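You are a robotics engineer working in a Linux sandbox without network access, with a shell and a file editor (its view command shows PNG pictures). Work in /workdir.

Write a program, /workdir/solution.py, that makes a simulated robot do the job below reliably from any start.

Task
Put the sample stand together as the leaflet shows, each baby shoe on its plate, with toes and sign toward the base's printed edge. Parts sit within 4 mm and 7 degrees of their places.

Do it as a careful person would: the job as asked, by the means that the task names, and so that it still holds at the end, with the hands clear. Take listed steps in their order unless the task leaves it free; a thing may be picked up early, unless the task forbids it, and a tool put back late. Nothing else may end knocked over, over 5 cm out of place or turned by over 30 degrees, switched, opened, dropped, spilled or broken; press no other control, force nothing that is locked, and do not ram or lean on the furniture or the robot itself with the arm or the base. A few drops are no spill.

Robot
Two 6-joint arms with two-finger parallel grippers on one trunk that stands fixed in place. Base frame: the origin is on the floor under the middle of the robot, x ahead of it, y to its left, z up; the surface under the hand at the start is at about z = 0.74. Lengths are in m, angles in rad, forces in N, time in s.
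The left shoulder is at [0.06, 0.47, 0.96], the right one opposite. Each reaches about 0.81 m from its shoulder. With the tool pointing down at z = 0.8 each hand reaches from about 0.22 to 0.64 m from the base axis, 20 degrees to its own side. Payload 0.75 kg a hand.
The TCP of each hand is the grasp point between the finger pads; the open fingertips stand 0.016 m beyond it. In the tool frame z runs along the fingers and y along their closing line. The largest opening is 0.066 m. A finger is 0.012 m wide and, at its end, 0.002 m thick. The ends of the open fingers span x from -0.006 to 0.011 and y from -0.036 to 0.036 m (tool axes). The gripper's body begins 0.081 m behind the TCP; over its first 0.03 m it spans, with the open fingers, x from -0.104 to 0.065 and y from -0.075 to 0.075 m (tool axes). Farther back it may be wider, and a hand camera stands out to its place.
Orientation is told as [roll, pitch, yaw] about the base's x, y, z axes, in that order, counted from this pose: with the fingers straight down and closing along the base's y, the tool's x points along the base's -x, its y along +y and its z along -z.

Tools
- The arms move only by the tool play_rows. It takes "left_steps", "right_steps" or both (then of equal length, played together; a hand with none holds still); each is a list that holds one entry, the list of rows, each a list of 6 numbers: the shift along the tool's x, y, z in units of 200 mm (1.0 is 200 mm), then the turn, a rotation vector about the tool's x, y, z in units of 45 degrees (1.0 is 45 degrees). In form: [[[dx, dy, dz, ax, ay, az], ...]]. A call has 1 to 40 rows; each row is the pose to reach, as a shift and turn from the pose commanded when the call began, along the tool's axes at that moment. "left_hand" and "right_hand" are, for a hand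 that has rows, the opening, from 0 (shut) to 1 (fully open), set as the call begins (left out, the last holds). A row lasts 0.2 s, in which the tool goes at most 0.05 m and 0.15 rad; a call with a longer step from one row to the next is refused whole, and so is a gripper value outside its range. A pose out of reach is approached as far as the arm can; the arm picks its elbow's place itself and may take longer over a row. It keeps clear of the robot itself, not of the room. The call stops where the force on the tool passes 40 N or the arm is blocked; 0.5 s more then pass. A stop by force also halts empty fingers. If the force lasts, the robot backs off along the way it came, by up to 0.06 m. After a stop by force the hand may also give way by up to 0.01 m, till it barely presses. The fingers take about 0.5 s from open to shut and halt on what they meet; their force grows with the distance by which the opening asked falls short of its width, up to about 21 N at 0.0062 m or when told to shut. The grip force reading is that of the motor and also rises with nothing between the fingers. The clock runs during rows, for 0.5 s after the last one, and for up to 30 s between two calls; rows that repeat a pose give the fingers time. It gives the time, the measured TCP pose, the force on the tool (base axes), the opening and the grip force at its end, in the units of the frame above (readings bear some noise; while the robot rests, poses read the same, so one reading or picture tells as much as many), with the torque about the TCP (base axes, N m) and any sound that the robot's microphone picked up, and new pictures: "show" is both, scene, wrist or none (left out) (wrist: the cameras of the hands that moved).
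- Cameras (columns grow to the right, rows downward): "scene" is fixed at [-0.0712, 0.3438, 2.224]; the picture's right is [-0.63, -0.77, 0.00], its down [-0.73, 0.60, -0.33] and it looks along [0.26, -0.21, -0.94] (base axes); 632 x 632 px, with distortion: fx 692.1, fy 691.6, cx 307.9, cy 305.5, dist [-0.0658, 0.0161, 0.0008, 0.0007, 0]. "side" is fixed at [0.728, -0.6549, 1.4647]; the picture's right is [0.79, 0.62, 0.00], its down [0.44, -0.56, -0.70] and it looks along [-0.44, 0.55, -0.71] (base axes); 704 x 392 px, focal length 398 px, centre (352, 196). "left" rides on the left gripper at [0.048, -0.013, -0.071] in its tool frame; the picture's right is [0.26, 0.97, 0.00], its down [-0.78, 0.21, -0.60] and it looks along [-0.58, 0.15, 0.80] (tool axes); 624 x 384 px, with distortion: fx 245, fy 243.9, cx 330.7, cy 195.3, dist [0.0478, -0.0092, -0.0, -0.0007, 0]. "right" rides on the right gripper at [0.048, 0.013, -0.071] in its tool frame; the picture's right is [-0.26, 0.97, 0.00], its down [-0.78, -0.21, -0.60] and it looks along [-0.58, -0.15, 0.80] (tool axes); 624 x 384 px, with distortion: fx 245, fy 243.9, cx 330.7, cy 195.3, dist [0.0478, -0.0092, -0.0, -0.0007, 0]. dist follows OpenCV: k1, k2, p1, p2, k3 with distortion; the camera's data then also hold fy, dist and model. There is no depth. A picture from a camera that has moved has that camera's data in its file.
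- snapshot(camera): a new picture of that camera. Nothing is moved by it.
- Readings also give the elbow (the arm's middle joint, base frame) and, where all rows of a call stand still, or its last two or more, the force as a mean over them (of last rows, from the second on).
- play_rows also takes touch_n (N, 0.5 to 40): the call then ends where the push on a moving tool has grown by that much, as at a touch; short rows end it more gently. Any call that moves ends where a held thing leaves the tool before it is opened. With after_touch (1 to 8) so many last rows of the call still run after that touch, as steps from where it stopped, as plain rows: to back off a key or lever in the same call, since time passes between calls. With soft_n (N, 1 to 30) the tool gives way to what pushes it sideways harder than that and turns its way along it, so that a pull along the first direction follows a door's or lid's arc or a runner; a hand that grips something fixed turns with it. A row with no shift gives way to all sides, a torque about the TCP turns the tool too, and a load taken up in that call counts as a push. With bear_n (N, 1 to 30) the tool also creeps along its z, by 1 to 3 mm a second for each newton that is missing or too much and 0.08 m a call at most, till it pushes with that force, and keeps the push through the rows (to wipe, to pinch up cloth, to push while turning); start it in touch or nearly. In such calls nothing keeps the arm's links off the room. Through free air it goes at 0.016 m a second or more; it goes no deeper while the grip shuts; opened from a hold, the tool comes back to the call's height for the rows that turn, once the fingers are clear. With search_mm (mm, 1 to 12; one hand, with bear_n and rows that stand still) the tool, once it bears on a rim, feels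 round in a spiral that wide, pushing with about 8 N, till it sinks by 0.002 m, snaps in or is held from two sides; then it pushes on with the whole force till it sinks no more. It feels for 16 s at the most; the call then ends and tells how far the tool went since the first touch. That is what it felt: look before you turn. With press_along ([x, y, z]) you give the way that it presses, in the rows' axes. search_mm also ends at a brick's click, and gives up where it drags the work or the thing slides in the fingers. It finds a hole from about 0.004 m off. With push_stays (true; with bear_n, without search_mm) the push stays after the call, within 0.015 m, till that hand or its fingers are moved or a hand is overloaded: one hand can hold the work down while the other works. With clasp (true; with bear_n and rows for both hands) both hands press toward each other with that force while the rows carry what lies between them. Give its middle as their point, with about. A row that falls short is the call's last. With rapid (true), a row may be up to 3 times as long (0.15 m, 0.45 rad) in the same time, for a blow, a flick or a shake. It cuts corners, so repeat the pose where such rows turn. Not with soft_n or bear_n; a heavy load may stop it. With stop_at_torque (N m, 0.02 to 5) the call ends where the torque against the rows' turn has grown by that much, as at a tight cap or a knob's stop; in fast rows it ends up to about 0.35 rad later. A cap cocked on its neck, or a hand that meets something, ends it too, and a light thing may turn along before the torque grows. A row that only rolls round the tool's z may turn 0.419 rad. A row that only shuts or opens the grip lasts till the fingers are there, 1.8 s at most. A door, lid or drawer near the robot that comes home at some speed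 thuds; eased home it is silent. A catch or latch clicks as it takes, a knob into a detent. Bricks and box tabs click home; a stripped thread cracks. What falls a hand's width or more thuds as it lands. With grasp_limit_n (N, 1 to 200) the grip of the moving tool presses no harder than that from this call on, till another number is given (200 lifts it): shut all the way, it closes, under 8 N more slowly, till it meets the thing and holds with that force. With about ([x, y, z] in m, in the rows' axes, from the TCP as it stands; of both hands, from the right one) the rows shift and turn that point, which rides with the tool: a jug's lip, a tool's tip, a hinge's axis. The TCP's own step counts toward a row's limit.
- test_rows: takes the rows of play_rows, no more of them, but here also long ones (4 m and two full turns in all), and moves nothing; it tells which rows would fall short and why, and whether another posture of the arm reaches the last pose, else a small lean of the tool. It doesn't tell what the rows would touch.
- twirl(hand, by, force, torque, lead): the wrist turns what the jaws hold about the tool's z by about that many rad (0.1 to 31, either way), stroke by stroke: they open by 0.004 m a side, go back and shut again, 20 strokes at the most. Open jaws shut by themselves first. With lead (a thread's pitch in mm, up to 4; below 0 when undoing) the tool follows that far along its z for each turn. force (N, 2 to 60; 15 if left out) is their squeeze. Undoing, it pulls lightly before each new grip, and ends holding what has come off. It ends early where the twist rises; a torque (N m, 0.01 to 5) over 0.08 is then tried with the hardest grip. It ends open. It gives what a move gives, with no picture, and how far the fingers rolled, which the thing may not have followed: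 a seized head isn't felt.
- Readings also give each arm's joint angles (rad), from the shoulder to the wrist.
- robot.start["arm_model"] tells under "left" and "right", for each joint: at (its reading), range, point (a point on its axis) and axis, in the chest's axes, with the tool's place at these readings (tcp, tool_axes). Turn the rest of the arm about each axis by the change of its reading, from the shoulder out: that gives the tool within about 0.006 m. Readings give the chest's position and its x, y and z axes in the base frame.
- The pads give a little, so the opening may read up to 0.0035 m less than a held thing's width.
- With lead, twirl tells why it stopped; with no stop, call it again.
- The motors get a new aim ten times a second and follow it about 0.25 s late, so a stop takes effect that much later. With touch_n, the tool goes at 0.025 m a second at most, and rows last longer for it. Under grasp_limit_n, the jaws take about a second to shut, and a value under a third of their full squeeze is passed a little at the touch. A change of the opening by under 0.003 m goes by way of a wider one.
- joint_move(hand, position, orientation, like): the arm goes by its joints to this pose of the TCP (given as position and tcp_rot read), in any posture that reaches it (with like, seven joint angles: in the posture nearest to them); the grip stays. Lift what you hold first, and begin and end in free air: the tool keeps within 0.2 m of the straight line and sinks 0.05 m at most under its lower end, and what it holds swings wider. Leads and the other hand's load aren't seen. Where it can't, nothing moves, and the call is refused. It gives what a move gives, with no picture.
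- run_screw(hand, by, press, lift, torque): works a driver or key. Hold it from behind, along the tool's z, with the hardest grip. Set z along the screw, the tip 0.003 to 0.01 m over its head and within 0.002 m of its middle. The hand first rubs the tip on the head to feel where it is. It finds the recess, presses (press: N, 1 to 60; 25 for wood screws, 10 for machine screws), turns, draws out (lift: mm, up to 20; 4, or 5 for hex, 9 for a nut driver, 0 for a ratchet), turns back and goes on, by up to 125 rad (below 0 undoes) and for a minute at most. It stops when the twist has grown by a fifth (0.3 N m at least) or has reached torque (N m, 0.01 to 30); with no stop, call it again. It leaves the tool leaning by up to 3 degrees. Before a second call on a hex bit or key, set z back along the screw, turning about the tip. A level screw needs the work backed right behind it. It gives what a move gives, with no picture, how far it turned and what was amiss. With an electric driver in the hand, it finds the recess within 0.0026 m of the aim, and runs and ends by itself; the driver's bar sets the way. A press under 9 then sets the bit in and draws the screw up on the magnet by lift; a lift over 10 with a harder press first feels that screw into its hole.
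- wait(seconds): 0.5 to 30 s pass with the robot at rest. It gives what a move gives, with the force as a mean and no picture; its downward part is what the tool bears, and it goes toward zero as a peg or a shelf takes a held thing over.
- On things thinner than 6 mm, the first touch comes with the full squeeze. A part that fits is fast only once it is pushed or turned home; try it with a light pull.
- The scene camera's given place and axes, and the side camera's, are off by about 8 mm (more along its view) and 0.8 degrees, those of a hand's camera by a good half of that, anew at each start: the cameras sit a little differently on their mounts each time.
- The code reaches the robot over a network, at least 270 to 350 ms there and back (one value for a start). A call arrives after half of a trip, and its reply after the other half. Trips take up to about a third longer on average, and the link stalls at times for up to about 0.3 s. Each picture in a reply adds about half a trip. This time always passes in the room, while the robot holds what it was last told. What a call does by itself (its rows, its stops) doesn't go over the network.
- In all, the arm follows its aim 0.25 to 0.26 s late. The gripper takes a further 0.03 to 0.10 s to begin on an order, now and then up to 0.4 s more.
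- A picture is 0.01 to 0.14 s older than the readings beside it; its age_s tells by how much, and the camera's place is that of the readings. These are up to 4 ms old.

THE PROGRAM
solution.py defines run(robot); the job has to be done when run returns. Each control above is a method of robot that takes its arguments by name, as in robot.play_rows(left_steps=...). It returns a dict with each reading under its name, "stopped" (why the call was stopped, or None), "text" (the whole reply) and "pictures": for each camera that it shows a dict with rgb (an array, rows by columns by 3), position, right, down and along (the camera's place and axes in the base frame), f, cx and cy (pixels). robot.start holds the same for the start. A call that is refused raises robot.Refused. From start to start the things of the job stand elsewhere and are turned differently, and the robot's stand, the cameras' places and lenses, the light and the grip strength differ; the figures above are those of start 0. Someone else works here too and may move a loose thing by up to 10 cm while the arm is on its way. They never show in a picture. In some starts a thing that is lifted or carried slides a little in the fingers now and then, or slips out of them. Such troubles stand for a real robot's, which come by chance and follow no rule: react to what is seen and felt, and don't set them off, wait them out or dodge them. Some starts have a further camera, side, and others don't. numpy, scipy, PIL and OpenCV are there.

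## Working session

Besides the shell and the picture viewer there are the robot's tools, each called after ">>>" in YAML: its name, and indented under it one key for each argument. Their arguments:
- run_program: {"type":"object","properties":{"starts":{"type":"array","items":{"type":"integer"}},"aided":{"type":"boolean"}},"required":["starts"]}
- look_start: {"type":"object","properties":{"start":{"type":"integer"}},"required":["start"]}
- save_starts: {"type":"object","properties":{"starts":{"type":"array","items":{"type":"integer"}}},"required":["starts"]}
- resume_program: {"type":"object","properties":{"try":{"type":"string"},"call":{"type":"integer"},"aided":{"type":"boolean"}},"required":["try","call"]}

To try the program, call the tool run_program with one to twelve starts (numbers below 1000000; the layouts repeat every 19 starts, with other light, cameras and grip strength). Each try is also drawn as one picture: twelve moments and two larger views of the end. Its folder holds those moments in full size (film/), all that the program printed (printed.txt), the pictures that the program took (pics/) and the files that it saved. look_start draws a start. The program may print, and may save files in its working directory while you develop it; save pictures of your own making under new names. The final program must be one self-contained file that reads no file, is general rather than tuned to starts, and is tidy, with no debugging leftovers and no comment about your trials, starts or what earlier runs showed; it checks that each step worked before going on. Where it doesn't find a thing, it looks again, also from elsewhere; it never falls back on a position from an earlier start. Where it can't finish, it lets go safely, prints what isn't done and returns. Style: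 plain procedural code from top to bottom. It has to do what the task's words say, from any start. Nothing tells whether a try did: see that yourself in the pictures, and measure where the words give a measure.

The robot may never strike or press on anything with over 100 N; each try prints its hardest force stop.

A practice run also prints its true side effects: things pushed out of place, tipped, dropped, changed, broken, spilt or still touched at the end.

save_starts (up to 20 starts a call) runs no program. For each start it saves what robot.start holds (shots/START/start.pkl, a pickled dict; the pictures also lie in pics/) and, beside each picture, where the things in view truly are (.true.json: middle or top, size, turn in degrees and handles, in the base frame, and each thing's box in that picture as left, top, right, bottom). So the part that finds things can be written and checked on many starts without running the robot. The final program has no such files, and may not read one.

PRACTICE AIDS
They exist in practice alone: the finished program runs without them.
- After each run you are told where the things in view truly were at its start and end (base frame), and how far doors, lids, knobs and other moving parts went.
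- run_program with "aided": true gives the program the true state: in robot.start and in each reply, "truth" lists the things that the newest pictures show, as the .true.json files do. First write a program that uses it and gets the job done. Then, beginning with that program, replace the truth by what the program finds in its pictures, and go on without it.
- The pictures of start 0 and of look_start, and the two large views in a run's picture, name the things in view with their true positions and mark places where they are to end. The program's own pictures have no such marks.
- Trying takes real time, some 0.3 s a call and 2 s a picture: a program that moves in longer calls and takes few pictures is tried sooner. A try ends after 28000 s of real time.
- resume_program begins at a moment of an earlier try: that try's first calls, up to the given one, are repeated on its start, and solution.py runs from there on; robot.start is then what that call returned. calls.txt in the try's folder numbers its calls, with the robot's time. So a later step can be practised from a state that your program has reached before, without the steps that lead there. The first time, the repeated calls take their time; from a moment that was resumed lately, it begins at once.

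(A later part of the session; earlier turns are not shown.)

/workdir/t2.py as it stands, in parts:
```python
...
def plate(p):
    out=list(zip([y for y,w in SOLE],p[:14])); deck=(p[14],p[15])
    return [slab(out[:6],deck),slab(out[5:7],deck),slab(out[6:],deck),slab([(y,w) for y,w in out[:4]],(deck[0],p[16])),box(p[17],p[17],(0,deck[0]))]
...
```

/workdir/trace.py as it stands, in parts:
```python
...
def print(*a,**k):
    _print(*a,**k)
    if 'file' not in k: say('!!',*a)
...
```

>>> run_program:
  starts: [1019,1020,1021,1022,1023,1024,1025,1026,1027,1028,1029,1030]

```text
start 1019: the program ran to its end; ended at 1375 s after 470 calls; force stops 0; side effects: none; picture: runs/034_start1019/film.png
truly, at the start (base frame, m): stand base middle [0.485, 0.173, 0.752], turned -6.0 degrees; short post middle [0.514, 0.373, 0.767], turned 85.0 degrees; shoe plate middle [0.447, 0.696, 0.752], turned -6.0 degrees; yellow baby shoe middle [0.372, -0.123, 0.773], turned -90.0 degrees; medium post middle [0.612, 0.345, 0.787], turned -93.0 degrees; shoe plate middle [0.422, 0.5, 0.752], turned -87.0 degrees; pink baby shoe middle [0.482, -0.271, 0.773], turned 39.0 degrees; long post middle [0.616, 0.445, 0.802], turned -93.0 degrees; shoe plate middle [0.348, 0.353, 0.752], turned -86.0 degrees; light blue baby shoe middle [0.374, -0.017, 0.773], turned -104.0 degrees; sign post middle [0.716, 0.532, 0.831], turned -78.0 degrees; purple sign middle [0.567, -0.07, 0.781], turned -85.0 degrees; shoe strap middle [0.477, -0.265, 0.79], turned to -0.0 degrees (shut 0.0, open 110.0); shoe strap middle [0.379, -0.123, 0.79], turned to -0.0 degrees (shut 0.0, open 110.0); shoe strap middle [0.381, -0.019, 0.79], turned to -0.0 degrees (shut 0.0, open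 110.0); sign block middle [0.567, -0.07, 0.749], turned -85.0 degrees
truly, at the end (base frame, m): stand base middle [0.485, 0.173, 0.752], turned -6.0 degrees; short post middle [0.383, 0.159, 0.773], turned 174.0 degrees; shoe plate middle [0.383, 0.159, 0.799], turned 174.0 degrees; yellow baby shoe middle [0.383, 0.163, 0.839], turned 174.0 degrees; medium post middle [0.482, 0.148, 0.788], turned 174.0 degrees; shoe plate middle [0.482, 0.149, 0.829], turned 174.0 degrees; pink baby shoe middle [0.483, 0.152, 0.869], turned 175.0 degrees; long post middle [0.582, 0.138, 0.803], turned 174.0 degrees; shoe plate middle [0.581, 0.138, 0.859], turned 174.0 degrees; light blue baby shoe middle [0.581, 0.142, 0.899], turned 173.0 degrees; sign post middle [0.494, 0.255, 0.837], turned -6.0 degrees; purple sign middle [0.493, 0.254, 0.951], turned -6.0 degrees
truly, parts that move: shoe strap turns from 0 (shut) to 110 (open) degrees: -0 at the start, -0 to -0 on the way, -0 at the end; shoe strap turns from 0 (shut) to 110 (open) degrees: -0 at the start, -0 to -0 on the way, -0 at the end; shoe strap turns from 0 (shut) to 110 (open) degrees: -0 at the start, -0 to -0 on the way, -0 at the end; shoe strap turns from 0 (shut) to 110 (open) degrees: -0 at the start, -0 to -0 on the way, -0 at the end; shoe strap turns from 0 (shut) to 110 (open) degrees: -0 at the start, -0 to -0 on the way, -0 at the end; shoe strap turns from 0 (shut) to 110 (open) degrees: -0 at the start, -0 to -0 on the way, -0 at the end; shoe strap turns from 0 (shut) to 110 (open) degrees: -0 at the start, -0 to -0 on the way, -0 at the end; shoe strap turns from 0 (shut) to 110 (open) degrees: -0 at the start, -0 to -0 on the way, -0 at the end
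the left hand was stopped: stopped in row 13 (left hand): the held thing left the tool; the commanded pose is now the measured one
the stand is put together

start 1020: the program ran to its end; ended at 1204 s after 417 calls; force stops 0; side effects: none; picture: runs/034_start1020/film.png
truly, at the start (base frame, m): stand base middle [0.499, 0.201, 0.752], turned 10.0 degrees; short post middle [0.279, 0.275, 0.767], turned 82.0 degrees; shoe plate middle [0.373, 0.678, 0.752], turned 127.0 degrees; yellow baby shoe middle [0.41, -0.058, 0.773], turned -83.0 degrees; medium post middle [0.624, 0.402, 0.787], turned -55.0 degrees; shoe plate middle [0.313, 0.518, 0.752], turned -95.0 degrees; pink baby shoe middle [0.486, -0.253, 0.773], turned 177.0 degrees; long post middle [0.567, 0.484, 0.802], turned -55.0 degrees; shoe plate middle [0.401, 0.423, 0.752], turned -97.0 degrees; light blue baby shoe middle [0.409, 0.029, 0.773], turned -89.0 degrees; sign post middle [0.526, 0.643, 0.831], turned -24.0 degrees; purple sign middle [0.541, -0.02, 0.781], turned -116.0 degrees; shoe strap middle [0.416, 0.029, 0.79], turned to -0.0 degrees (shut 0.0, open 110.0); shoe strap middle [0.417, -0.057, 0.79], turned to -0.0 degrees (shut 0.0, open 110.0); sign block middle [0.541, -0.02, 0.749], turned -116.0 degrees; shoe strap middle [0.485, -0.261, 0.79], turned to -0.0 degrees (shut 0.0, open 110.0)
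truly, at the end (base frame, m): stand base middle [0.499, 0.201, 0.752], turned 10.0 degrees; short post middle [0.405, 0.159, 0.773], turned 100.0 degrees; shoe plate middle [0.601, 0.194, 0.859], turned -169.0 degrees; yellow baby shoe middle [0.403, 0.163, 0.839], turned -171.0 degrees; medium post middle [0.503, 0.176, 0.788], turned -80.0 degrees; shoe plate middle [0.405, 0.16, 0.799], turned -170.0 degrees; pink baby shoe middle [0.502, 0.18, 0.869], turned -169.0 degrees; long post middle [0.602, 0.193, 0.803], turned -79.0 degrees; shoe plate middle [0.503, 0.177, 0.829], turned -169.0 degrees; light blue baby shoe middle [0.6, 0.197, 0.899], turned -170.0 degrees; sign post middle [0.485, 0.282, 0.837], turned 10.0 degrees; purple sign middle [0.485, 0.281, 0.951], turned 10.0 degrees; post rack middle [0.581, 0.464, 0.75], turned -55.0 degrees
truly, parts that move: shoe strap turns from 0 (shut) to 110 (open) degrees: -0 at the start, -0 to -0 on the way, -0 at the end; shoe strap turns from 0 (shut) to 110 (open) degrees: -0 at the start, -0 to -0 on the way, -0 at the end; shoe strap turns from 0 (shut) to 110 (open) degrees: -0 at the start, -0 to -0 on the way, -0 at the end; shoe strap turns from 0 (shut) to 110 (open) degrees: -0 at the start, -0 to -0 on the way, -0 at the end; shoe strap turns from 0 (shut) to 110 (open) degrees: -0 at the start, -0 to -0 on the way, -0 at the end; shoe strap turns from 0 (shut) to 110 (open) degrees: -0 at the start, -0 to -0 on the way, -0 at the end; shoe strap turns from 0 (shut) to 110 (open) degrees: -0 at the start, -0 to -0 on the way, -0 at the end; shoe strap turns from 0 (shut) to 110 (open) degrees: -0 at the start, -0 to -0 on the way, -0 at the end
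the stand is put together

start 1021: the program ran to its end; ended at 1218 s after 399 calls; force stops 0; side effects: none; picture: runs/034_start1021/film.png
truly, at the start (base frame, m): stand base middle [0.459, 0.088, 0.752], turned -6.0 degrees; short post middle [0.645, 0.454, 0.767], turned -57.0 degrees; shoe plate middle [0.367, 0.568, 0.752], turned 30.0 degrees; yellow baby shoe middle [0.413, -0.227, 0.773], turned -92.0 degrees; medium post middle [0.533, 0.355, 0.787], turned -90.0 degrees; shoe plate middle [0.392, 0.416, 0.752], turned -85.0 degrees; pink baby shoe middle [0.469, -0.368, 0.773], turned -50.0 degrees; long post middle [0.533, 0.455, 0.802], turned -90.0 degrees; shoe plate middle [0.364, 0.277, 0.752], turned -74.0 degrees; light blue baby shoe middle [0.362, -0.111, 0.773], turned 84.0 degrees; sign post middle [0.596, 0.255, 0.831], turned -70.0 degrees; purple sign middle [0.582, -0.192, 0.781], turned -76.0 degrees; shoe strap middle [0.42, -0.228, 0.79], turned to -0.0 degrees (shut 0.0, open 110.0); shoe strap middle [0.475, -0.363, 0.79], turned to -0.0 degrees (shut 0.0, open 110.0); shoe strap middle [0.355, -0.11, 0.79], turned to -0.0 degrees (shut 0.0, open 110.0); sign block middle [0.582, -0.192, 0.749], turned -76.0 degrees
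truly, at the end (base frame, m): stand base middle [0.459, 0.088, 0.752], turned -6.0 degrees; short post middle [0.357, 0.074, 0.773], turned 84.0 degrees; shoe plate middle [0.357, 0.076, 0.799], turned 174.0 degrees; yellow baby shoe middle [0.356, 0.078, 0.839], turned 173.0 degrees; medium post middle [0.456, 0.063, 0.788], turned 174.0 degrees; shoe plate middle [0.456, 0.064, 0.829], turned 175.0 degrees; pink baby shoe middle [0.456, 0.067, 0.869], turned 175.0 degrees; long post middle [0.556, 0.052, 0.803], turned 174.0 degrees; shoe plate middle [0.555, 0.053, 0.859], turned 174.0 degrees; light blue baby shoe middle [0.556, 0.056, 0.899], turned 174.0 degrees; sign post middle [0.468, 0.169, 0.837], turned -6.0 degrees; purple sign middle [0.468, 0.169, 0.951], turned -7.0 degrees; post rack middle [0.533, 0.43, 0.75], turned -90.0 degrees
truly, parts that move: shoe strap turns from 0 (shut) to 110 (open) degrees: -0 at the start, -0 to -0 on the way, -0 at the end; shoe strap turns from 0 (shut) to 110 (open) degrees: -0 at the start, -0 to -0 on the way, -0 at the end; shoe strap turns from 0 (shut) to 110 (open) degrees: -0 at the start, -0 to -0 on the way, -0 at the end; shoe strap turns from 0 (shut) to 110 (open) degrees: -0 at the start, -0 to -0 on the way, -0 at the end; shoe strap turns from 0 (shut) to 110 (open) degrees: -0 at the start, -0 to -0 on the way, -0 at the end; shoe strap turns from 0 (shut) to 110 (open) degrees: 0.1 at the start, 0.1 to 0.1 on the way, 0.1 at the end; shoe strap turns from 0 (shut) to 110 (open) degrees: 0.1 at the start, 0.1 to 0.1 on the way, 0.1 at the end; shoe strap turns from 0 (shut) to 110 (open) degrees: 0.1 at the start, 0.1 to 0.1 on the way, 0.1 at the end
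the yellow shoe isn't seen where it was
the stand is put together

start 1022: the program ran to its end; ended at 1199 s after 406 calls; force stops 0; side effects: none; picture: runs/034_start1022/film.png
truly, at the start (base frame, m): stand base middle [0.341, 0.257, 0.752], turned -83.0 degrees; short post middle [0.304, 0.577, 0.767], turned 140.0 degrees; shoe plate middle [0.364, 0.73, 0.752], turned 111.0 degrees; yellow baby shoe middle [0.271, -0.04, 0.773], turned -96.0 degrees; medium post middle [0.539, 0.485, 0.787], turned -111.0 degrees; shoe plate middle [0.63, 0.296, 0.752], turned -72.0 degrees; pink baby shoe middle [0.346, -0.217, 0.773], turned -6.0 degrees; long post middle [0.574, 0.579, 0.802], turned -111.0 degrees; shoe plate middle [0.281, 0.514, 0.752], turned -87.0 degrees; light blue baby shoe middle [0.353, 0.044, 0.773], turned 92.0 degrees; sign post middle [0.493, 0.739, 0.831], turned 5.0 degrees; purple sign middle [0.481, -0.001, 0.781], turned -70.0 degrees; shoe strap middle [0.278, -0.041, 0.79], turned to -0.0 degrees (shut 0.0, open 110.0); shoe strap middle [0.346, 0.044, 0.79], turned to -0.0 degrees (shut 0.0, open 110.0); shoe strap middle [0.347, -0.21, 0.79], turned to -0.0 degrees (shut 0.0, open 110.0); sign block middle [0.481, -0.001, 0.749], turned -70.0 degrees
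truly, at the end (base frame, m): stand base middle [0.341, 0.257, 0.752], turned -83.0 degrees; short post middle [0.305, 0.353, 0.773], turned 97.0 degrees; shoe plate middle [0.318, 0.254, 0.829], turned 97.0 degrees; yellow baby shoe middle [0.309, 0.355, 0.839], turned 97.0 degrees; medium post middle [0.317, 0.254, 0.788], turned 97.0 degrees; shoe plate middle [0.306, 0.353, 0.799], turned 99.0 degrees; pink baby shoe middle [0.32, 0.255, 0.869], turned 97.0 degrees; long post middle [0.329, 0.154, 0.803], turned 97.0 degrees; shoe plate middle [0.33, 0.155, 0.859], turned 97.0 degrees; light blue baby shoe middle [0.334, 0.156, 0.899], turned 96.0 degrees; sign post middle [0.423, 0.266, 0.837], turned -83.0 degrees; purple sign middle [0.423, 0.266, 0.951], turned -83.0 degrees; shoe strap middle [0.302, 0.354, 0.856], turned to -0.0 degrees (shut 0.0, open 110.0); shoe strap middle [0.313, 0.254, 0.886], turned to -0.0 degrees (shut 0.0, open 110.0); post rack middle [0.565, 0.555, 0.75], turned -111.0 degrees; shoe strap middle [0.326, 0.155, 0.916], turned to -0.0 degrees (shut 0.0, open 110.0)
truly, parts that move: shoe strap turns from 0 (shut) to 110 (open) degrees: -0 at the start, -0 to -0 on the way, -0 at the end; shoe strap turns from 0 (shut) to 110 (open) degrees: -0 at the start, -0 to -0 on the way, -0 at the end; shoe strap turns from 0 (shut) to 110 (open) degrees: -0 at the start, -0 to -0 on the way, -0 at the end; shoe strap turns from 0 (shut) to 110 (open) degrees: -0 at the start, -0 to -0 on the way, -0 at the end; shoe strap turns from 0 (shut) to 110 (open) degrees: -0 at the start, -0 to -0 on the way, -0 at the end; shoe strap turns from 0 (shut) to 110 (open) degrees: -0 at the start, -0 to -0 on the way, -0 at the end; shoe strap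 turns from 0 (shut) to 110 (open) degrees: -0 at the start, -0 to -0 on the way, -0 at the end; shoe strap turns from 0 (shut) to 110 (open) degrees: -0 at the start, -0 to -0 on the way, -0 at the end
the middle plate isn't seen where it was
the stand is put together

start 1023: the program ran to its end; ended at 1194 s after 406 calls; force stops 0; side effects: none; picture: runs/034_start1023/film.png
truly, at the start (base frame, m): stand base middle [0.328, 0.088, 0.752], turned -93.0 degrees; short post middle [0.458, 0.526, 0.767], turned -167.0 degrees; shoe plate middle [0.372, 0.546, 0.752], turned -170.0 degrees; yellow baby shoe middle [0.299, -0.23, 0.773], turned -100.0 degrees; medium post middle [0.564, 0.252, 0.787], turned -103.0 degrees; shoe plate middle [0.351, 0.406, 0.752], turned -97.0 degrees; pink baby shoe middle [0.384, -0.362, 0.773], turned -82.0 degrees; long post middle [0.587, 0.349, 0.802], turned -103.0 degrees; shoe plate middle [0.302, 0.306, 0.752], turned -101.0 degrees; light blue baby shoe middle [0.3, -0.138, 0.773], turned -88.0 degrees; sign post middle [0.443, 0.3, 0.831], turned -167.0 degrees; purple sign middle [0.454, -0.166, 0.781], turned -110.0 degrees; shoe strap middle [0.306, -0.232, 0.79], turned to -0.0 degrees (shut 0.0, open 110.0); shoe strap middle [0.391, -0.361, 0.79], turned to -0.0 degrees (shut 0.0, open 110.0); shoe strap middle [0.308, -0.137, 0.79], turned to -0.0 degrees (shut 0.0, open 110.0); sign block middle [0.454, -0.166, 0.749], turned -110.0 degrees
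truly, at the end (base frame, m): stand base middle [0.328, 0.088, 0.752], turned -93.0 degrees; short post middle [0.309, 0.189, 0.773], turned 177.0 degrees; shoe plate middle [0.304, 0.09, 0.829], turned 88.0 degrees; yellow baby shoe middle [0.313, 0.189, 0.84], turned 87.0 degrees; medium post middle [0.303, 0.089, 0.788], turned -3.0 degrees; shoe plate middle [0.299, -0.01, 0.859], turned 86.0 degrees; pink baby shoe middle [0.308, 0.09, 0.869], turned 87.0 degrees; long post middle [0.298, -0.011, 0.803], turned 87.0 degrees; shoe plate middle [0.31, 0.189, 0.799], turned 87.0 degrees; light blue baby shoe middle [0.302, -0.011, 0.899], turned 86.0 degrees; sign post middle [0.41, 0.084, 0.837], turned 87.0 degrees; purple sign middle [0.41, 0.084, 0.951], turned -93.0 degrees; shoe strap middle [0.305, 0.189, 0.856], turned to -0.0 degrees (shut 0.0, open 110.0)
truly, parts that move: shoe strap turns from 0 (shut) to 110 (open) degrees: -0 at the start, -0 to -0 on the way, 0 at the end; shoe strap turns from 0 (shut) to 110 (open) degrees: -0 at the start, -0 to -0 on the way, -0 at the end; shoe strap turns from 0 (shut) to 110 (open) degrees: -0 at the start, -0 to 0.1 on the way, 0.1 at the end; shoe strap turns from 0 (shut) to 110 (open) degrees: -0 at the start, -0 to -0 on the way, -0 at the end; shoe strap turns from 0 (shut) to 110 (open) degrees: 0.1 at the start, 0.1 to 0.1 on the way, 0.1 at the end; shoe strap turns from 0 (shut) to 110 (open) degrees: 0.1 at the start, 0.1 to 0.1 on the way, 0.1 at the end; shoe strap turns from 0 (shut) to 110 (open) degrees: 0.1 at the start, 0.1 to 0.1 on the way, 0.1 at the end; shoe strap turns from 0 (shut) to 110 (open) degrees: 0.1 at the start, 0.1 to 0.1 on the way, 0.1 at the end
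the stand is put together

start 1024: the program ran to its end; ended at 1257 s after 427 calls; force stops 0; side effects: none; picture: runs/034_start1024/film.png
truly, at the start (base frame, m): stand base middle [0.426, 0.191, 0.752], turned -98.0 degrees; short post middle [0.597, 0.322, 0.767], turned -102.0 degrees; shoe plate middle [0.375, 0.66, 0.752], turned 110.0 degrees; yellow baby shoe middle [0.309, -0.152, 0.773], turned -101.0 degrees; medium post middle [0.528, 0.449, 0.787], turned -87.0 degrees; shoe plate middle [0.353, 0.519, 0.752], turned -114.0 degrees; pink baby shoe middle [0.537, -0.283, 0.773], turned 20.0 degrees; long post middle [0.523, 0.549, 0.802], turned -87.0 degrees; shoe plate middle [0.386, 0.41, 0.752], turned -92.0 degrees; light blue baby shoe middle [0.422, -0.038, 0.773], turned -102.0 degrees; sign post middle [0.637, 0.372, 0.831], turned 57.0 degrees; purple sign middle [0.58, -0.076, 0.781], turned -60.0 degrees; shoe strap middle [0.316, -0.154, 0.79], turned to -0.0 degrees (shut 0.0, open 110.0); shoe strap middle [0.429, -0.04, 0.79], turned to -0.0 degrees (shut 0.0, open 110.0); shoe strap middle [0.535, -0.276, 0.79], turned to -0.0 degrees (shut 0.0, open 110.0); sign block middle [0.58, -0.076, 0.749], turned -60.0 degrees
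truly, at the end (base frame, m): stand base middle [0.426, 0.191, 0.752], turned -98.0 degrees; short post middle [0.416, 0.293, 0.773], turned 82.0 degrees; shoe plate middle [0.417, 0.293, 0.799], turned 82.0 degrees; yellow baby shoe middle [0.421, 0.293, 0.839], turned 82.0 degrees; medium post middle [0.402, 0.194, 0.788], turned 172.0 degrees; shoe plate middle [0.403, 0.194, 0.829], turned 83.0 degrees; pink baby shoe middle [0.407, 0.194, 0.869], turned 82.0 degrees; long post middle [0.388, 0.095, 0.803], turned 82.0 degrees; shoe plate middle [0.389, 0.095, 0.859], turned 82.0 degrees; light blue baby shoe middle [0.392, 0.095, 0.899], turned 82.0 degrees; sign post middle [0.507, 0.179, 0.837], turned -98.0 degrees; purple sign middle [0.508, 0.178, 0.951], turned -98.0 degrees; shoe strap middle [0.414, 0.295, 0.856], turned to -0.0 degrees (shut 0.0, open 110.0); post rack middle [0.524, 0.524, 0.75], turned -87.0 degrees; shoe strap middle [0.399, 0.195, 0.886], turned to -0.0 degrees (shut 0.0, open 110.0)
truly, parts that move: shoe strap turns from 0 (shut) to 110 (open) degrees: -0 at the start, -0 to -0 on the way, -0 at the end; shoe strap turns from 0 (shut) to 110 (open) degrees: -0 at the start, -0 to -0 on the way, -0 at the end; shoe strap turns from 0 (shut) to 110 (open) degrees: -0 at the start, -0 to -0 on the way, -0 at the end; shoe strap turns from 0 (shut) to 110 (open) degrees: -0 at the start, -0 to -0 on the way, -0 at the end; shoe strap turns from 0 (shut) to 110 (open) degrees: -0 at the start, -0 to -0 on the way, -0 at the end; shoe strap turns from 0 (shut) to 110 (open) degrees: -0 at the start, -0 to -0 on the way, -0 at the end; shoe strap turns from 0 (shut) to 110 (open) degrees: -0 at the start, -0 to -0 on the way, -0 at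 the end; shoe strap turns from 0 (shut) to 110 (open) degrees: -0 at the start, -0 to -0 on the way, -0 at the end
the stand is put together

start 1025: the program ran to its end; ended at 1214 s after 417 calls; force stops 0; side effects: none; picture: runs/034_start1025/film.png
truly, at the start (base frame, m): stand base middle [0.521, 0.274, 0.752], turned -170.0 degrees; short post middle [0.744, 0.668, 0.767], turned 71.0 degrees; shoe plate middle [0.489, 0.79, 0.752], turned 11.0 degrees; yellow baby shoe middle [0.466, -0.052, 0.773], turned -94.0 degrees; medium post middle [0.627, 0.482, 0.787], turned -91.0 degrees; shoe plate middle [0.406, 0.643, 0.752], turned -86.0 degrees; pink baby shoe middle [0.412, -0.183, 0.773], turned 107.0 degrees; long post middle [0.628, 0.582, 0.802], turned -91.0 degrees; shoe plate middle [0.431, 0.504, 0.752], turned -112.0 degrees; light blue baby shoe middle [0.47, 0.059, 0.773], turned -87.0 degrees; sign post middle [0.82, 0.43, 0.831], turned -180.0 degrees; purple sign middle [0.604, 0.023, 0.781], turned -99.0 degrees; shoe strap middle [0.405, -0.185, 0.79], turned to -0.0 degrees (shut 0.0, open 110.0); shoe strap middle [0.473, -0.053, 0.79], turned to -0.0 degrees (shut 0.0, open 110.0); shoe strap middle [0.478, 0.06, 0.79], turned to -0.0 degrees (shut 0.0, open 110.0); sign block middle [0.604, 0.023, 0.749], turned -99.0 degrees
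truly, at the end (base frame, m): stand base middle [0.521, 0.274, 0.752], turned -170.0 degrees; short post middle [0.616, 0.316, 0.773], turned 10.0 degrees; shoe plate middle [0.518, 0.297, 0.829], turned 9.0 degrees; yellow baby shoe middle [0.618, 0.311, 0.839], turned 10.0 degrees; medium post middle [0.517, 0.298, 0.788], turned -170.0 degrees; shoe plate middle [0.419, 0.28, 0.859], turned 11.0 degrees; pink baby shoe middle [0.518, 0.294, 0.869], turned 10.0 degrees; long post middle [0.419, 0.281, 0.803], turned 100.0 degrees; shoe plate middle [0.617, 0.315, 0.799], turned 10.0 degrees; light blue baby shoe middle [0.42, 0.276, 0.899], turned 11.0 degrees; sign post middle [0.536, 0.193, 0.837], turned -170.0 degrees; purple sign middle [0.537, 0.193, 0.951], turned -170.0 degrees; shoe strap middle [0.418, 0.283, 0.916], turned to -0.0 degrees (shut 0.0, open 110.0); shoe strap middle [0.517, 0.301, 0.886], turned to -0.0 degrees (shut 0.0, open 110.0); shoe strap middle [0.617, 0.318, 0.856], turned to -0.0 degrees (shut 0.0, open 110.0)
truly, parts that move: shoe strap turns from 0 (shut) to 110 (open) degrees: -0 at the start, -0 to -0 on the way, -0 at the end; shoe strap turns from 0 (shut) to 110 (open) degrees: -0 at the start, -0 to -0 on the way, -0 at the end; shoe strap turns from 0 (shut) to 110 (open) degrees: -0 at the start, -0 to -0 on the way, -0 at the end; shoe strap turns from 0 (shut) to 110 (open) degrees: -0 at the start, -0 to -0 on the way, -0 at the end; shoe strap turns from 0 (shut) to 110 (open) degrees: -0 at the start, -0 to -0 on the way, -0 at the end; shoe strap turns from 0 (shut) to 110 (open) degrees: -0 at the start, -0 to -0 on the way, -0 at the end; shoe strap turns from 0 (shut) to 110 (open) degrees: -0 at the start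, -0 to -0 on the way, -0 at the end; shoe strap turns from 0 (shut) to 110 (open) degrees: -0 at the start, -0 to -0 on the way, -0 at the end
the middle plate isn't seen where it was
the stand is put together

start 1026: the program ran to its end; ended at 1284 s after 435 calls; force stops 0; side effects: none; picture: runs/034_start1026/film.png
truly, at the start (base frame, m): stand base middle [0.457, 0.142, 0.752], turned -100.0 degrees; short post middle [0.396, 0.504, 0.767], turned -14.0 degrees; shoe plate middle [0.298, 0.606, 0.752], turned -144.0 degrees; yellow baby shoe middle [0.348, -0.195, 0.773], turned -107.0 degrees; medium post middle [0.495, 0.392, 0.787], turned -87.0 degrees; shoe plate middle [0.288, 0.455, 0.752], turned 99.0 degrees; pink baby shoe middle [0.338, -0.377, 0.773], turned 91.0 degrees; long post middle [0.489, 0.492, 0.802], turned -87.0 degrees; shoe plate middle [0.319, 0.364, 0.752], turned -88.0 degrees; light blue baby shoe middle [0.301, -0.084, 0.773], turned -78.0 degrees; sign post middle [0.467, 0.349, 0.831], turned -179.0 degrees; purple sign middle [0.491, -0.133, 0.781], turned -107.0 degrees; shoe strap middle [0.309, -0.083, 0.79], turned to -0.0 degrees (shut 0.0, open 110.0); shoe strap middle [0.355, -0.197, 0.79], turned to -0.0 degrees (shut 0.0, open 110.0); shoe strap middle [0.331, -0.377, 0.79], turned to -0.0 degrees (shut 0.0, open 110.0); sign block middle [0.491, -0.133, 0.749], turned -107.0 degrees
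truly, at the end (base frame, m): stand base middle [0.457, 0.142, 0.752], turned -100.0 degrees; short post middle [0.45, 0.245, 0.773], turned -10.0 degrees; shoe plate middle [0.452, 0.245, 0.799], turned 80.0 degrees; yellow baby shoe middle [0.455, 0.244, 0.839], turned 79.0 degrees; medium post middle [0.432, 0.147, 0.788], turned -100.0 degrees; shoe plate middle [0.416, 0.048, 0.859], turned 80.0 degrees; pink baby shoe middle [0.437, 0.146, 0.869], turned 80.0 degrees; long post middle [0.415, 0.048, 0.803], turned 80.0 degrees; shoe plate middle [0.433, 0.147, 0.829], turned 80.0 degrees; light blue baby shoe middle [0.418, 0.048, 0.899], turned 80.0 degrees; sign post middle [0.538, 0.128, 0.837], turned -100.0 degrees; purple sign middle [0.538, 0.127, 0.951], turned -100.0 degrees; post rack middle [0.491, 0.467, 0.75], turned -87.0 degrees; shoe strap middle [0.448, 0.246, 0.856], turned to -0.0 degrees (shut 0.0, open 110.0)
truly, parts that move: shoe strap turns from 0 (shut) to 110 (open) degrees: -0 at the start, -0 to -0 on the way, -0 at the end; shoe strap turns from 0 (shut) to 110 (open) degrees: -0 at the start, -0 to -0 on the way, -0 at the end; shoe strap turns from 0 (shut) to 110 (open) degrees: -0 at the start, -0 to -0 on the way, -0 at the end; shoe strap turns from 0 (shut) to 110 (open) degrees: -0 at the start, -0 to -0 on the way, -0 at the end; shoe strap turns from 0 (shut) to 110 (open) degrees: -0 at the start, -0 to -0 on the way, -0 at the end; shoe strap turns from 0 (shut) to 110 (open) degrees: -0 at the start, -0 to -0 on the way, -0 at the end; shoe strap turns from 0 (shut) to 110 (open) degrees: -0 at the start, -0 to -0 on the way, -0 at the end; shoe strap turns from 0 (shut) to 110 (open) degrees: -0 at the start, -0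 to -0 on the way, -0 at the end
the stand is put together

start 1027: the program ran to its end; ended at 1200 s after 404 calls; force stops 0; side effects: none; picture: runs/034_start1027/film.png
truly, at the start (base frame, m): stand base middle [0.339, 0.204, 0.752], turned -93.0 degrees; short post middle [0.504, 0.296, 0.767], turned 8.0 degrees; shoe plate middle [0.282, 0.609, 0.752], turned -74.0 degrees; yellow baby shoe middle [0.359, -0.108, 0.773], turned 55.0 degrees; medium post middle [0.582, 0.39, 0.787], turned -84.0 degrees; shoe plate middle [0.317, 0.507, 0.752], turned -94.0 degrees; pink baby shoe middle [0.374, -0.323, 0.773], turned 95.0 degrees; long post middle [0.571, 0.489, 0.802], turned -84.0 degrees; shoe plate middle [0.39, 0.409, 0.752], turned -89.0 degrees; light blue baby shoe middle [0.54, 0.054, 0.773], turned 1.0 degrees; sign post middle [0.422, 0.722, 0.831], turned -135.0 degrees; purple sign middle [0.519, -0.102, 0.781], turned -123.0 degrees; shoe strap middle [0.353, -0.104, 0.79], turned to -0.0 degrees (shut 0.0, open 110.0); shoe strap middle [0.366, -0.324, 0.79], turned to -0.0 degrees (shut 0.0, open 110.0); sign block middle [0.519, -0.102, 0.749], turned -123.0 degrees; shoe strap middle [0.54, 0.061, 0.79], turned to -0.0 degrees (shut 0.0, open 110.0)
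truly, at the end (base frame, m): stand base middle [0.339, 0.203, 0.752], turned -93.0 degrees; short post middle [0.32, 0.304, 0.773], turned 177.0 degrees; shoe plate middle [0.315, 0.205, 0.829], turned 87.0 degrees; yellow baby shoe middle [0.324, 0.305, 0.839], turned 86.0 degrees; medium post middle [0.314, 0.205, 0.788], turned 87.0 degrees; shoe plate middle [0.321, 0.305, 0.799], turned 87.0 degrees; pink baby shoe middle [0.319, 0.205, 0.869], turned 86.0 degrees; long post middle [0.309, 0.105, 0.803], turned 87.0 degrees; shoe plate middle [0.31, 0.105, 0.859], turned 87.0 degrees; light blue baby shoe middle [0.312, 0.106, 0.899], turned 87.0 degrees; sign post middle [0.421, 0.199, 0.837], turned 87.0 degrees; purple sign middle [0.421, 0.199, 0.951], turned -93.0 degrees; shoe strap middle [0.317, 0.306, 0.856], turned to -0.0 degrees (shut 0.0, open 110.0); shoe strap middle [0.312, 0.206, 0.886], turned to -0.0 degrees (shut 0.0, open 110.0); post rack middle [0.573, 0.464, 0.75], turned -83.0 degrees
truly, parts that move: shoe strap turns from 0 (shut) to 110 (open) degrees: -0 at the start, -0 to -0 on the way, -0 at the end; shoe strap turns from 0 (shut) to 110 (open) degrees: -0 at the start, -0 to -0 on the way, -0 at the end; shoe strap turns from 0 (shut) to 110 (open) degrees: -0 at the start, -0 to -0 on the way, -0 at the end; shoe strap turns from 0 (shut) to 110 (open) degrees: -0 at the start, -0 to -0 on the way, -0 at the end; shoe strap turns from 0 (shut) to 110 (open) degrees: -0 at the start, -0 to -0 on the way, -0 at the end; shoe strap turns from 0 (shut) to 110 (open) degrees: -0 at the start, -0 to -0 on the way, -0 at the end; shoe strap turns from 0 (shut) to 110 (open) degrees: -0 at the start, -0 to -0 on the way, -0 at the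 end; shoe strap turns from 0 (shut) to 110 (open) degrees: -0 at the start, -0 to -0 on the way, -0 at the end
the stand is put together

start 1028: the program ran to its end; ended at 1243 s after 427 calls; force stops 0; side effects: none; picture: runs/034_start1028/film.png
truly, at the start (base frame, m): stand base middle [0.359, 0.325, 0.752], turned -107.0 degrees; short post middle [0.424, 0.58, 0.767], turned -148.0 degrees; shoe plate middle [0.408, 0.854, 0.752], turned 90.0 degrees; yellow baby shoe middle [0.598, 0.17, 0.773], turned 1.0 degrees; medium post middle [0.577, 0.607, 0.787], turned -79.0 degrees; shoe plate middle [0.258, 0.713, 0.752], turned -13.0 degrees; pink baby shoe middle [0.294, -0.159, 0.773], turned -61.0 degrees; long post middle [0.558, 0.705, 0.802], turned -79.0 degrees; shoe plate middle [0.263, 0.561, 0.752], turned -90.0 degrees; light blue baby shoe middle [0.345, -0.026, 0.773], turned -106.0 degrees; sign post middle [0.628, 0.482, 0.831], turned 1.0 degrees; purple sign middle [0.506, 0.009, 0.781], turned -87.0 degrees; shoe strap middle [0.352, -0.029, 0.79], turned to -0.0 degrees (shut 0.0, open 110.0); shoe strap middle [0.301, -0.156, 0.79], turned to -0.0 degrees (shut 0.0, open 110.0); sign block middle [0.506, 0.009, 0.749], turned -87.0 degrees; shoe strap middle [0.598, 0.177, 0.79], turned to -0.0 degrees (shut 0.0, open 110.0)
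truly, at the end (base frame, m): stand base middle [0.359, 0.325, 0.752], turned -107.0 degrees; short post middle [0.364, 0.428, 0.773], turned -17.0 degrees; shoe plate middle [0.365, 0.428, 0.799], turned 73.0 degrees; yellow baby shoe middle [0.369, 0.427, 0.84], turned 72.0 degrees; medium post middle [0.335, 0.332, 0.788], turned 163.0 degrees; shoe plate middle [0.336, 0.332, 0.829], turned 73.0 degrees; pink baby shoe middle [0.34, 0.332, 0.869], turned 72.0 degrees; long post middle [0.306, 0.236, 0.803], turned 73.0 degrees; shoe plate middle [0.307, 0.237, 0.859], turned 73.0 degrees; light blue baby shoe middle [0.309, 0.236, 0.899], turned 72.0 degrees; sign post middle [0.437, 0.301, 0.837], turned -107.0 degrees; purple sign middle [0.437, 0.3, 0.951], turned -107.0 degrees; shoe strap middle [0.362, 0.429, 0.857], turned to -0.0 degrees (shut 0.0, open 110.0); shoe strap middle [0.333, 0.334, 0.886], turned to -0.0 degrees (shut 0.0, open 110.0); shoe strap middle [0.302, 0.239, 0.916], turned to -0.0 degrees (shut 0.0, open 110.0)
truly, parts that move: shoe strap turns from 0 (shut) to 110 (open) degrees: -0 at the start, -0 to -0 on the way, -0 at the end; shoe strap turns from 0 (shut) to 110 (open) degrees: -0 at the start, -0 to -0 on the way, -0 at the end; shoe strap turns from 0 (shut) to 110 (open) degrees: -0 at the start, -0 to -0 on the way, -0 at the end; shoe strap turns from 0 (shut) to 110 (open) degrees: -0 at the start, -0 to -0 on the way, -0 at the end; shoe strap turns from 0 (shut) to 110 (open) degrees: -0 at the start, -0 to -0 on the way, -0 at the end; shoe strap turns from 0 (shut) to 110 (open) degrees: -0 at the start, -0 to -0 on the way, -0 at the end; shoe strap turns from 0 (shut) to 110 (open) degrees: -0 at the start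, -0 to -0 on the way, -0 at the end; shoe strap turns from 0 (shut) to 110 (open) degrees: -0 at the start, -0 to -0 on the way, -0 at the end
the stand is put together

start 1029: the program ran to its end; ended at 1204 s after 418 calls; force stops 0; side effects: none; picture: runs/034_start1029/film.png
truly, at the start (base frame, m): stand base middle [0.481, 0.245, 0.752], turned -86.0 degrees; short post middle [0.623, 0.32, 0.767], turned 108.0 degrees; shoe plate middle [0.488, 0.705, 0.752], turned -3.0 degrees; yellow baby shoe middle [0.406, -0.088, 0.773], turned -83.0 degrees; medium post middle [0.599, 0.496, 0.787], turned -86.0 degrees; shoe plate middle [0.427, 0.574, 0.752], turned -87.0 degrees; pink baby shoe middle [0.459, -0.224, 0.773], turned 159.0 degrees; long post middle [0.593, 0.596, 0.802], turned -86.0 degrees; shoe plate middle [0.457, 0.463, 0.752], turned -85.0 degrees; light blue baby shoe middle [0.362, 0.02, 0.773], turned -83.0 degrees; sign post middle [0.759, 0.423, 0.831], turned -13.0 degrees; purple sign middle [0.584, -0.085, 0.781], turned -106.0 degrees; shoe strap middle [0.413, -0.088, 0.79], turned to -0.0 degrees (shut 0.0, open 110.0); shoe strap middle [0.369, 0.021, 0.79], turned to -0.0 degrees (shut 0.0, open 110.0); shoe strap middle [0.456, -0.231, 0.79], turned to -0.0 degrees (shut 0.0, open 110.0); sign block middle [0.584, -0.085, 0.749], turned -106.0 degrees
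truly, at the end (base frame, m): stand base middle [0.481, 0.245, 0.752], turned -86.0 degrees; short post middle [0.449, 0.343, 0.773], turned -176.0 degrees; shoe plate middle [0.451, 0.343, 0.799], turned 94.0 degrees; yellow baby shoe middle [0.454, 0.344, 0.839], turned 93.0 degrees; medium post middle [0.456, 0.244, 0.788], turned -176.0 degrees; shoe plate middle [0.464, 0.144, 0.859], turned 94.0 degrees; pink baby shoe middle [0.461, 0.245, 0.869], turned 94.0 degrees; long post middle [0.463, 0.144, 0.803], turned 94.0 degrees; shoe plate middle [0.457, 0.244, 0.829], turned 95.0 degrees; light blue baby shoe middle [0.468, 0.145, 0.899], turned 94.0 degrees; sign post middle [0.563, 0.251, 0.837], turned -86.0 degrees; purple sign middle [0.563, 0.25, 0.951], turned -85.0 degrees; shoe strap middle [0.446, 0.344, 0.856], turned to -0.0 degrees (shut 0.0, open 110.0); shoe strap middle [0.453, 0.245, 0.886], turned to -0.0 degrees (shut 0.0, open 110.0)
truly, parts that move: shoe strap turns from 0 (shut) to 110 (open) degrees: -0 at the start, -0 to -0 on the way, -0 at the end; shoe strap turns from 0 (shut) to 110 (open) degrees: -0 at the start, -0 to -0 on the way, -0 at the end; shoe strap turns from 0 (shut) to 110 (open) degrees: -0 at the start, -0 to -0 on the way, -0 at the end; shoe strap turns from 0 (shut) to 110 (open) degrees: -0 at the start, -0 to -0 on the way, -0 at the end; shoe strap turns from 0 (shut) to 110 (open) degrees: -0 at the start, -0 to -0 on the way, -0 at the end; shoe strap turns from 0 (shut) to 110 (open) degrees: -0 at the start, -0 to -0 on the way, -0 at the end; shoe strap turns from 0 (shut) to 110 (open) degrees: -0 at the start, -0 to -0 on the way, -0 at the end; shoe strap turns from 0 (shut) to 110 (open) degrees: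 -0 at the start, -0 to -0 on the way, -0 at the end
the stand is put together

start 1030: the program ran to its end; ended at 1339 s after 471 calls; force stops 0; side effects: none; picture: runs/034_start1030/film.png
truly, at the start (base frame, m): stand base middle [0.513, 0.208, 0.752], turned 173.0 degrees; short post middle [0.568, 0.692, 0.767], turned -108.0 degrees; shoe plate middle [0.412, 0.732, 0.752], turned 93.0 degrees; yellow baby shoe middle [0.434, -0.069, 0.773], turned -86.0 degrees; medium post middle [0.716, 0.478, 0.787], turned -81.0 degrees; shoe plate middle [0.385, 0.581, 0.752], turned 60.0 degrees; pink baby shoe middle [0.449, -0.211, 0.773], turned -135.0 degrees; long post middle [0.7, 0.577, 0.802], turned -81.0 degrees; shoe plate middle [0.552, 0.435, 0.752], turned -95.0 degrees; light blue baby shoe middle [0.386, 0.035, 0.773], turned -85.0 degrees; sign post middle [0.598, 0.589, 0.831], turned 81.0 degrees; purple sign middle [0.596, -0.082, 0.781], turned -80.0 degrees; shoe strap middle [0.441, -0.068, 0.79], turned to -0.0 degrees (shut 0.0, open 110.0); shoe strap middle [0.454, -0.217, 0.79], turned to -0.0 degrees (shut 0.0, open 110.0); shoe strap middle [0.394, 0.035, 0.79], turned to -0.0 degrees (shut 0.0, open 110.0); sign block middle [0.596, -0.082, 0.749], turned -80.0 degrees
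truly, at the end (base frame, m): stand base middle [0.513, 0.208, 0.752], turned 173.0 degrees; short post middle [0.615, 0.22, 0.773], turned -97.0 degrees; shoe plate middle [0.516, 0.232, 0.829], turned -7.0 degrees; yellow baby shoe middle [0.615, 0.215, 0.839], turned -7.0 degrees; medium post middle [0.516, 0.233, 0.788], turned 173.0 degrees; shoe plate middle [0.616, 0.219, 0.799], turned -7.0 degrees; pink baby shoe middle [0.516, 0.229, 0.869], turned -8.0 degrees; long post middle [0.417, 0.245, 0.803], turned -7.0 degrees; shoe plate middle [0.417, 0.245, 0.859], turned -7.0 degrees; light blue baby shoe middle [0.416, 0.241, 0.899], turned -7.0 degrees; sign post middle [0.502, 0.127, 0.837], turned -7.0 degrees; purple sign middle [0.503, 0.127, 0.951], turned 173.0 degrees; shoe strap middle [0.418, 0.248, 0.916], turned to -0.0 degrees (shut 0.0, open 110.0); shoe strap middle [0.517, 0.236, 0.886], turned to -0.0 degrees (shut 0.0, open 110.0)
truly, parts that move: shoe strap turns from 0 (shut) to 110 (open) degrees: -0 at the start, -0 to -0 on the way, -0 at the end; shoe strap turns from 0 (shut) to 110 (open) degrees: -0 at the start, -0 to -0 on the way, -0 at the end; shoe strap turns from 0 (shut) to 110 (open) degrees: -0 at the start, -0 to -0 on the way, -0 at the end; shoe strap turns from 0 (shut) to 110 (open) degrees: -0 at the start, -0 to -0 on the way, -0 at the end; shoe strap turns from 0 (shut) to 110 (open) degrees: -0 at the start, -0 to -0 on the way, -0 at the end; shoe strap turns from 0 (shut) to 110 (open) degrees: -0 at the start, -0 to -0 on the way, -0 at the end; shoe strap turns from 0 (shut) to 110 (open) degrees: -0 at the start, -0 to -0 on the way, -0 at the end; shoe strap turns from 0 (shut) to 110 (open) degrees: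 -0 at the start, -0 to -0 on the way, -0 at the end
the stand is put together
```

```bash
cd /workdir && ls runs/034_start1019 runs/034_start1019/film | head -50; cat runs/034_start1019/printed.txt; grep -n -i "left the tool\|stopp" runs/034_start1019/calls.txt | head
```

```text
runs/034_start1019:
calls.txt
film
film.png
pics
printed.txt
solution.py

runs/034_start1019/film:
00_0s.png
01_45s.png
02_91s.png
03_139s.png
04_237s.png
05_340s.png
06_429s.png
07_597s.png
08_828s.png
09_1034s.png
10_1209s.png
11_1375s.png
the left hand was stopped: stopped in row 13 (left hand): the held thing left the tool; the commanded pose is now the measured one
the stand is put together
```

View /workdir/runs/034_start1019/film.png

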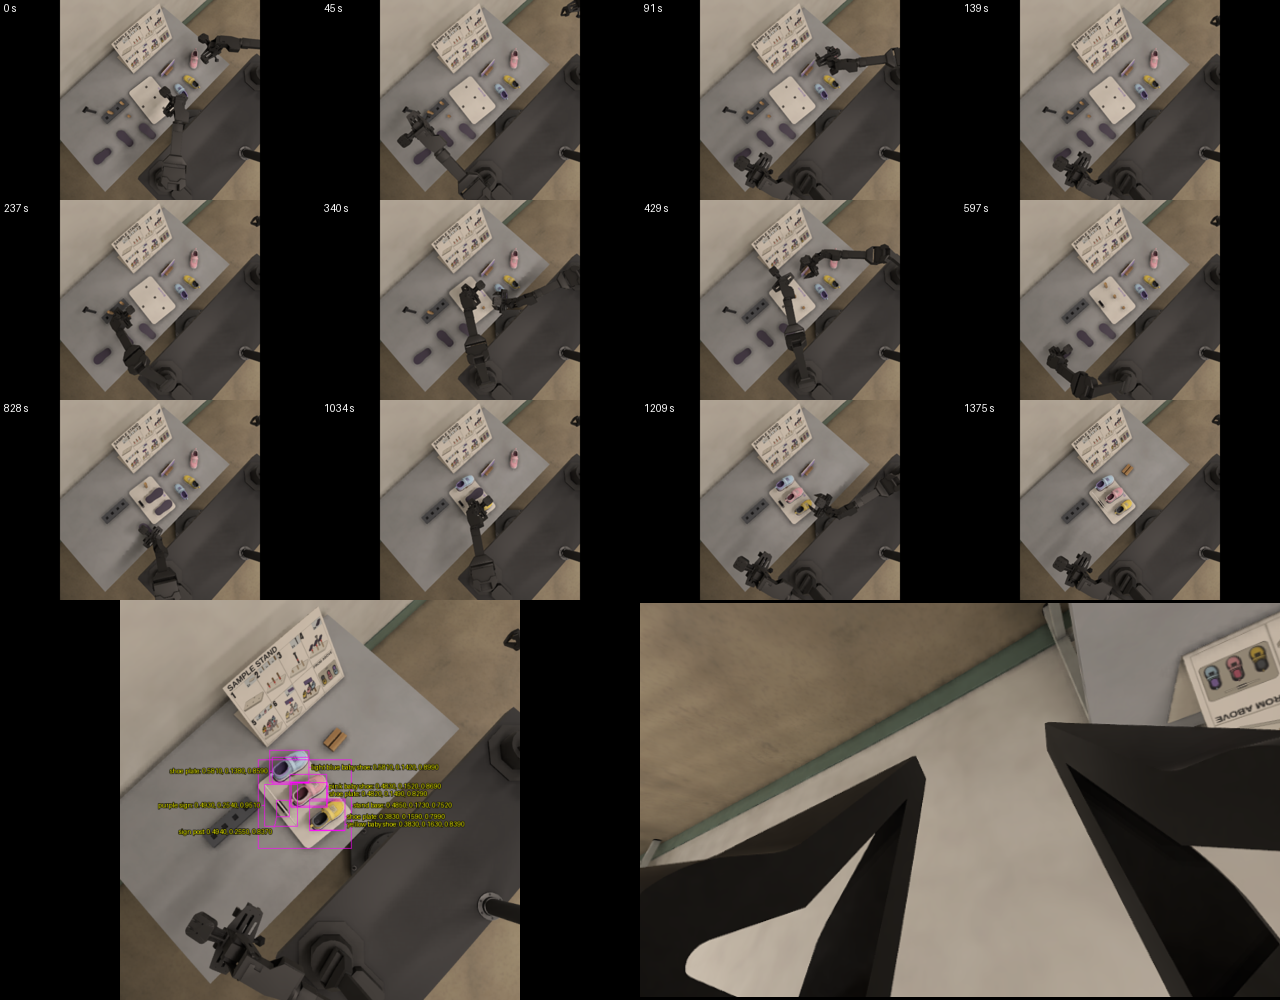

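```bash
cd /workdir && cat > endcheck.py <<'EOF'
import numpy as np, sys
# start: base, short, medium, long, sign post, plate(low,mid,high), yellow, pink, blue, sign  (x, y, z, yaw)
D = {}
exec(open(sys.argv[1]).read())
NOM = [('short',-100,-25,773,None),('medium',0,-25,788,None),('long',100,-25,803,None),('signpost',0,82,837,'half'),
       ('plate lo',-100,-25,799,180),('plate mid',0,-25,829,180),('plate hi',100,-25,859,180),
       ('yellow',-100,-20.5,839,180),('pink',0,-20.5,869,180),('blue',100,-20.5,899,180),('sign',0,82,951,0)]
for s, rows in D.items():
    b = rows[0]; a = np.radians(b[3]); R = np.array([[np.cos(a), np.sin(a)], [-np.sin(a), np.cos(a)]])
    wd, wa = (0, ''), (0, '')
    for (n, x, y, z, yaw), r in zip(NOM, rows[1:]):
        p = R @ (np.array(r[:2]) - b[:2])
        d = np.linalg.norm([p[0]-x, p[1]-y, r[2]-z]); wd = max(wd, (d, n))
        per = 90 if yaw is None else 180 if yaw == 'half' else 360
        off = 0 if yaw in (None, 'half') else yaw
        e = abs((r[3]-b[3]-off + per/2) % per - per/2); wa = max(wa, (e, n))
    print(s, 'worst %.1f mm (%s)' % wd, 'worst %.0f deg (%s)' % wa)
EOF
cat > e34.txt <<'EOF'
D[1019]=[(485,173,752,-6),(383,159,773,174),(482,148,788,174),(582,138,803,174),(494,255,837,-6),(383,159,799,174),(482,149,829,174),(581,138,859,174),(383,163,839,174),(483,152,869,175),(581,142,899,173),(493,254,951,-6)]
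D[1020]=[(499,201,752,10),(405,159,773,100),(503,176,788,-80),(602,193,803,-79),(485,282,837,10),(405,160,799,-170),(503,177,829,-169),(601,194,859,-169),(403,163,839,-171),(502,180,869,-169),(600,197,899,-170),(485,281,951,10)]
D[1021]=[(459,88,752,-6),(357,74,773,84),(456,63,788,174),(556,52,803,174),(468,169,837,-6),(357,76,799,174),(456,64,829,175),(555,53,859,174),(356,78,839,173),(456,67,869,175),(556,56,899,174),(468,169,951,-7)]
D[1022]=[(341,257,752,-83),(305,353,773,97),(317,254,788,97),(329,154,803,97),(423,266,837,-83),(306,353,799,99),(318,254,829,97),(330,155,859,97),(309,355,839,97),(320,255,869,97),(334,156,899,96),(423,266,951,-83)]
D[1023]=[(328,88,752,-93),(309,189,773,177),(303,89,788,-3),(298,-11,803,87),(410,84,837,87),(310,189,799,87),(304,90,829,88),(299,-10,859,86),(313,189,840,87),(308,90,869,87),(302,-11,899,86),(410,84,951,-93)]
D[1024]=[(426,191,752,-98),(416,293,773,82),(402,194,788,172),(388,95,803,82),(507,179,837,-98),(417,293,799,82),(403,194,829,83),(389,95,859,82),(421,293,839,82),(407,194,869,82),(392,95,899,82),(508,178,951,-98)]
D[1025]=[(521,274,752,-170),(616,316,773,10),(517,298,788,-170),(419,281,803,100),(536,193,837,-170),(617,315,799,10),(518,297,829,9),(419,280,859,11),(618,311,839,10),(518,294,869,10),(420,276,899,11),(537,193,951,-170)]
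D[1026]=[(457,142,752,-100),(450,245,773,-10),(432,147,788,-100),(415,48,803,80),(538,128,837,-100),(452,245,799,80),(433,147,829,80),(416,48,859,80),(455,244,839,79),(437,146,869,80),(418,48,899,80),(538,127,951,-100)]
D[1027]=[(339,203,752,-93),(320,304,773,177),(314,205,788,87),(309,105,803,87),(421,199,837,87),(321,305,799,87),(315,205,829,87),(310,105,859,87),(324,305,839,86),(319,205,869,86),(312,106,899,87),(421,199,951,-93)]
D[1028]=[(359,325,752,-107),(364,428,773,-17),(335,332,788,163),(306,236,803,73),(437,301,837,-107),(365,428,799,73),(336,332,829,73),(307,237,859,73),(369,427,840,72),(340,332,869,72),(309,236,899,72),(437,300,951,-107)]
D[1029]=[(481,245,752,-86),(449,343,773,-176),(456,244,788,-176),(463,144,803,94),(563,251,837,-86),(451,343,799,94),(457,244,829,95),(464,144,859,94),(454,344,839,93),(461,245,869,94),(468,145,899,94),(563,250,951,-85)]
D[1030]=[(513,208,752,173),(615,220,773,-97),(516,233,788,173),(417,245,803,-7),(502,127,837,-7),(616,219,799,-7),(516,232,829,-7),(417,245,859,-7),(615,215,839,-7),(516,229,869,-8),(416,241,899,-7),(503,127,951,173)]
EOF
python3 endcheck.py e34.txt; cmp solution.py runs/034_start1019/solution.py && echo same; head -c 600 runs/034_start1019/calls.txt
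```

```text
1019 worst 1.3 mm (blue) worst 1 deg (pink)
1020 worst 1.6 mm (blue) worst 1 deg (yellow)
1021 worst 2.4 mm (plate lo) worst 1 deg (yellow)
1022 worst 2.0 mm (plate lo) worst 2 deg (plate lo)
1023 worst 1.7 mm (plate lo) worst 1 deg (plate mid)
1024 worst 1.9 mm (plate lo) worst 1 deg (plate mid)
1025 worst 2.2 mm (yellow) worst 1 deg (plate mid)
1026 worst 2.3 mm (plate lo) worst 1 deg (yellow)
1027 worst 2.2 mm (blue) worst 1 deg (yellow)
1028 worst 1.3 mm (blue) worst 1 deg (yellow)
1029 worst 1.9 mm (plate lo) worst 1 deg (yellow)
1030 worst 1.8 mm (plate lo) worst 1 deg (pink)
same
1 0.9 s joint_move
2 3.0 s play_rows
3 7.7 s play_rows
4 9.9 s play_rows
5 11.2 s joint_move
6 13.2 s play_rows
7 17.5 s play_rows
8 19.8 s play_rows
9 24.9 s play_rows
10 29.4 s play_rows
11 36.2 s play_rows
12 45.5 s play_rows
13 51.1 s play_rows
14 58.6 s play_rows
15 64.3 s play_rows
16 67.6 s play_rows
17 72.6 s play_rows
18 76.7 s play_rows
19 83.9 s play_rows
20 91.0 s play_rows
21 99.7 s play_rows
22 105.3 s play_rows
23 111.2 s play_rows
24 118.3 s play_rows
25 124.2 s play_rows
26 130.8 s play_rows
27 139.5 s play_rows
28 140.0 s snapshot
29 172.2 s play_rows
30 176.5 s play_rows
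31 
```

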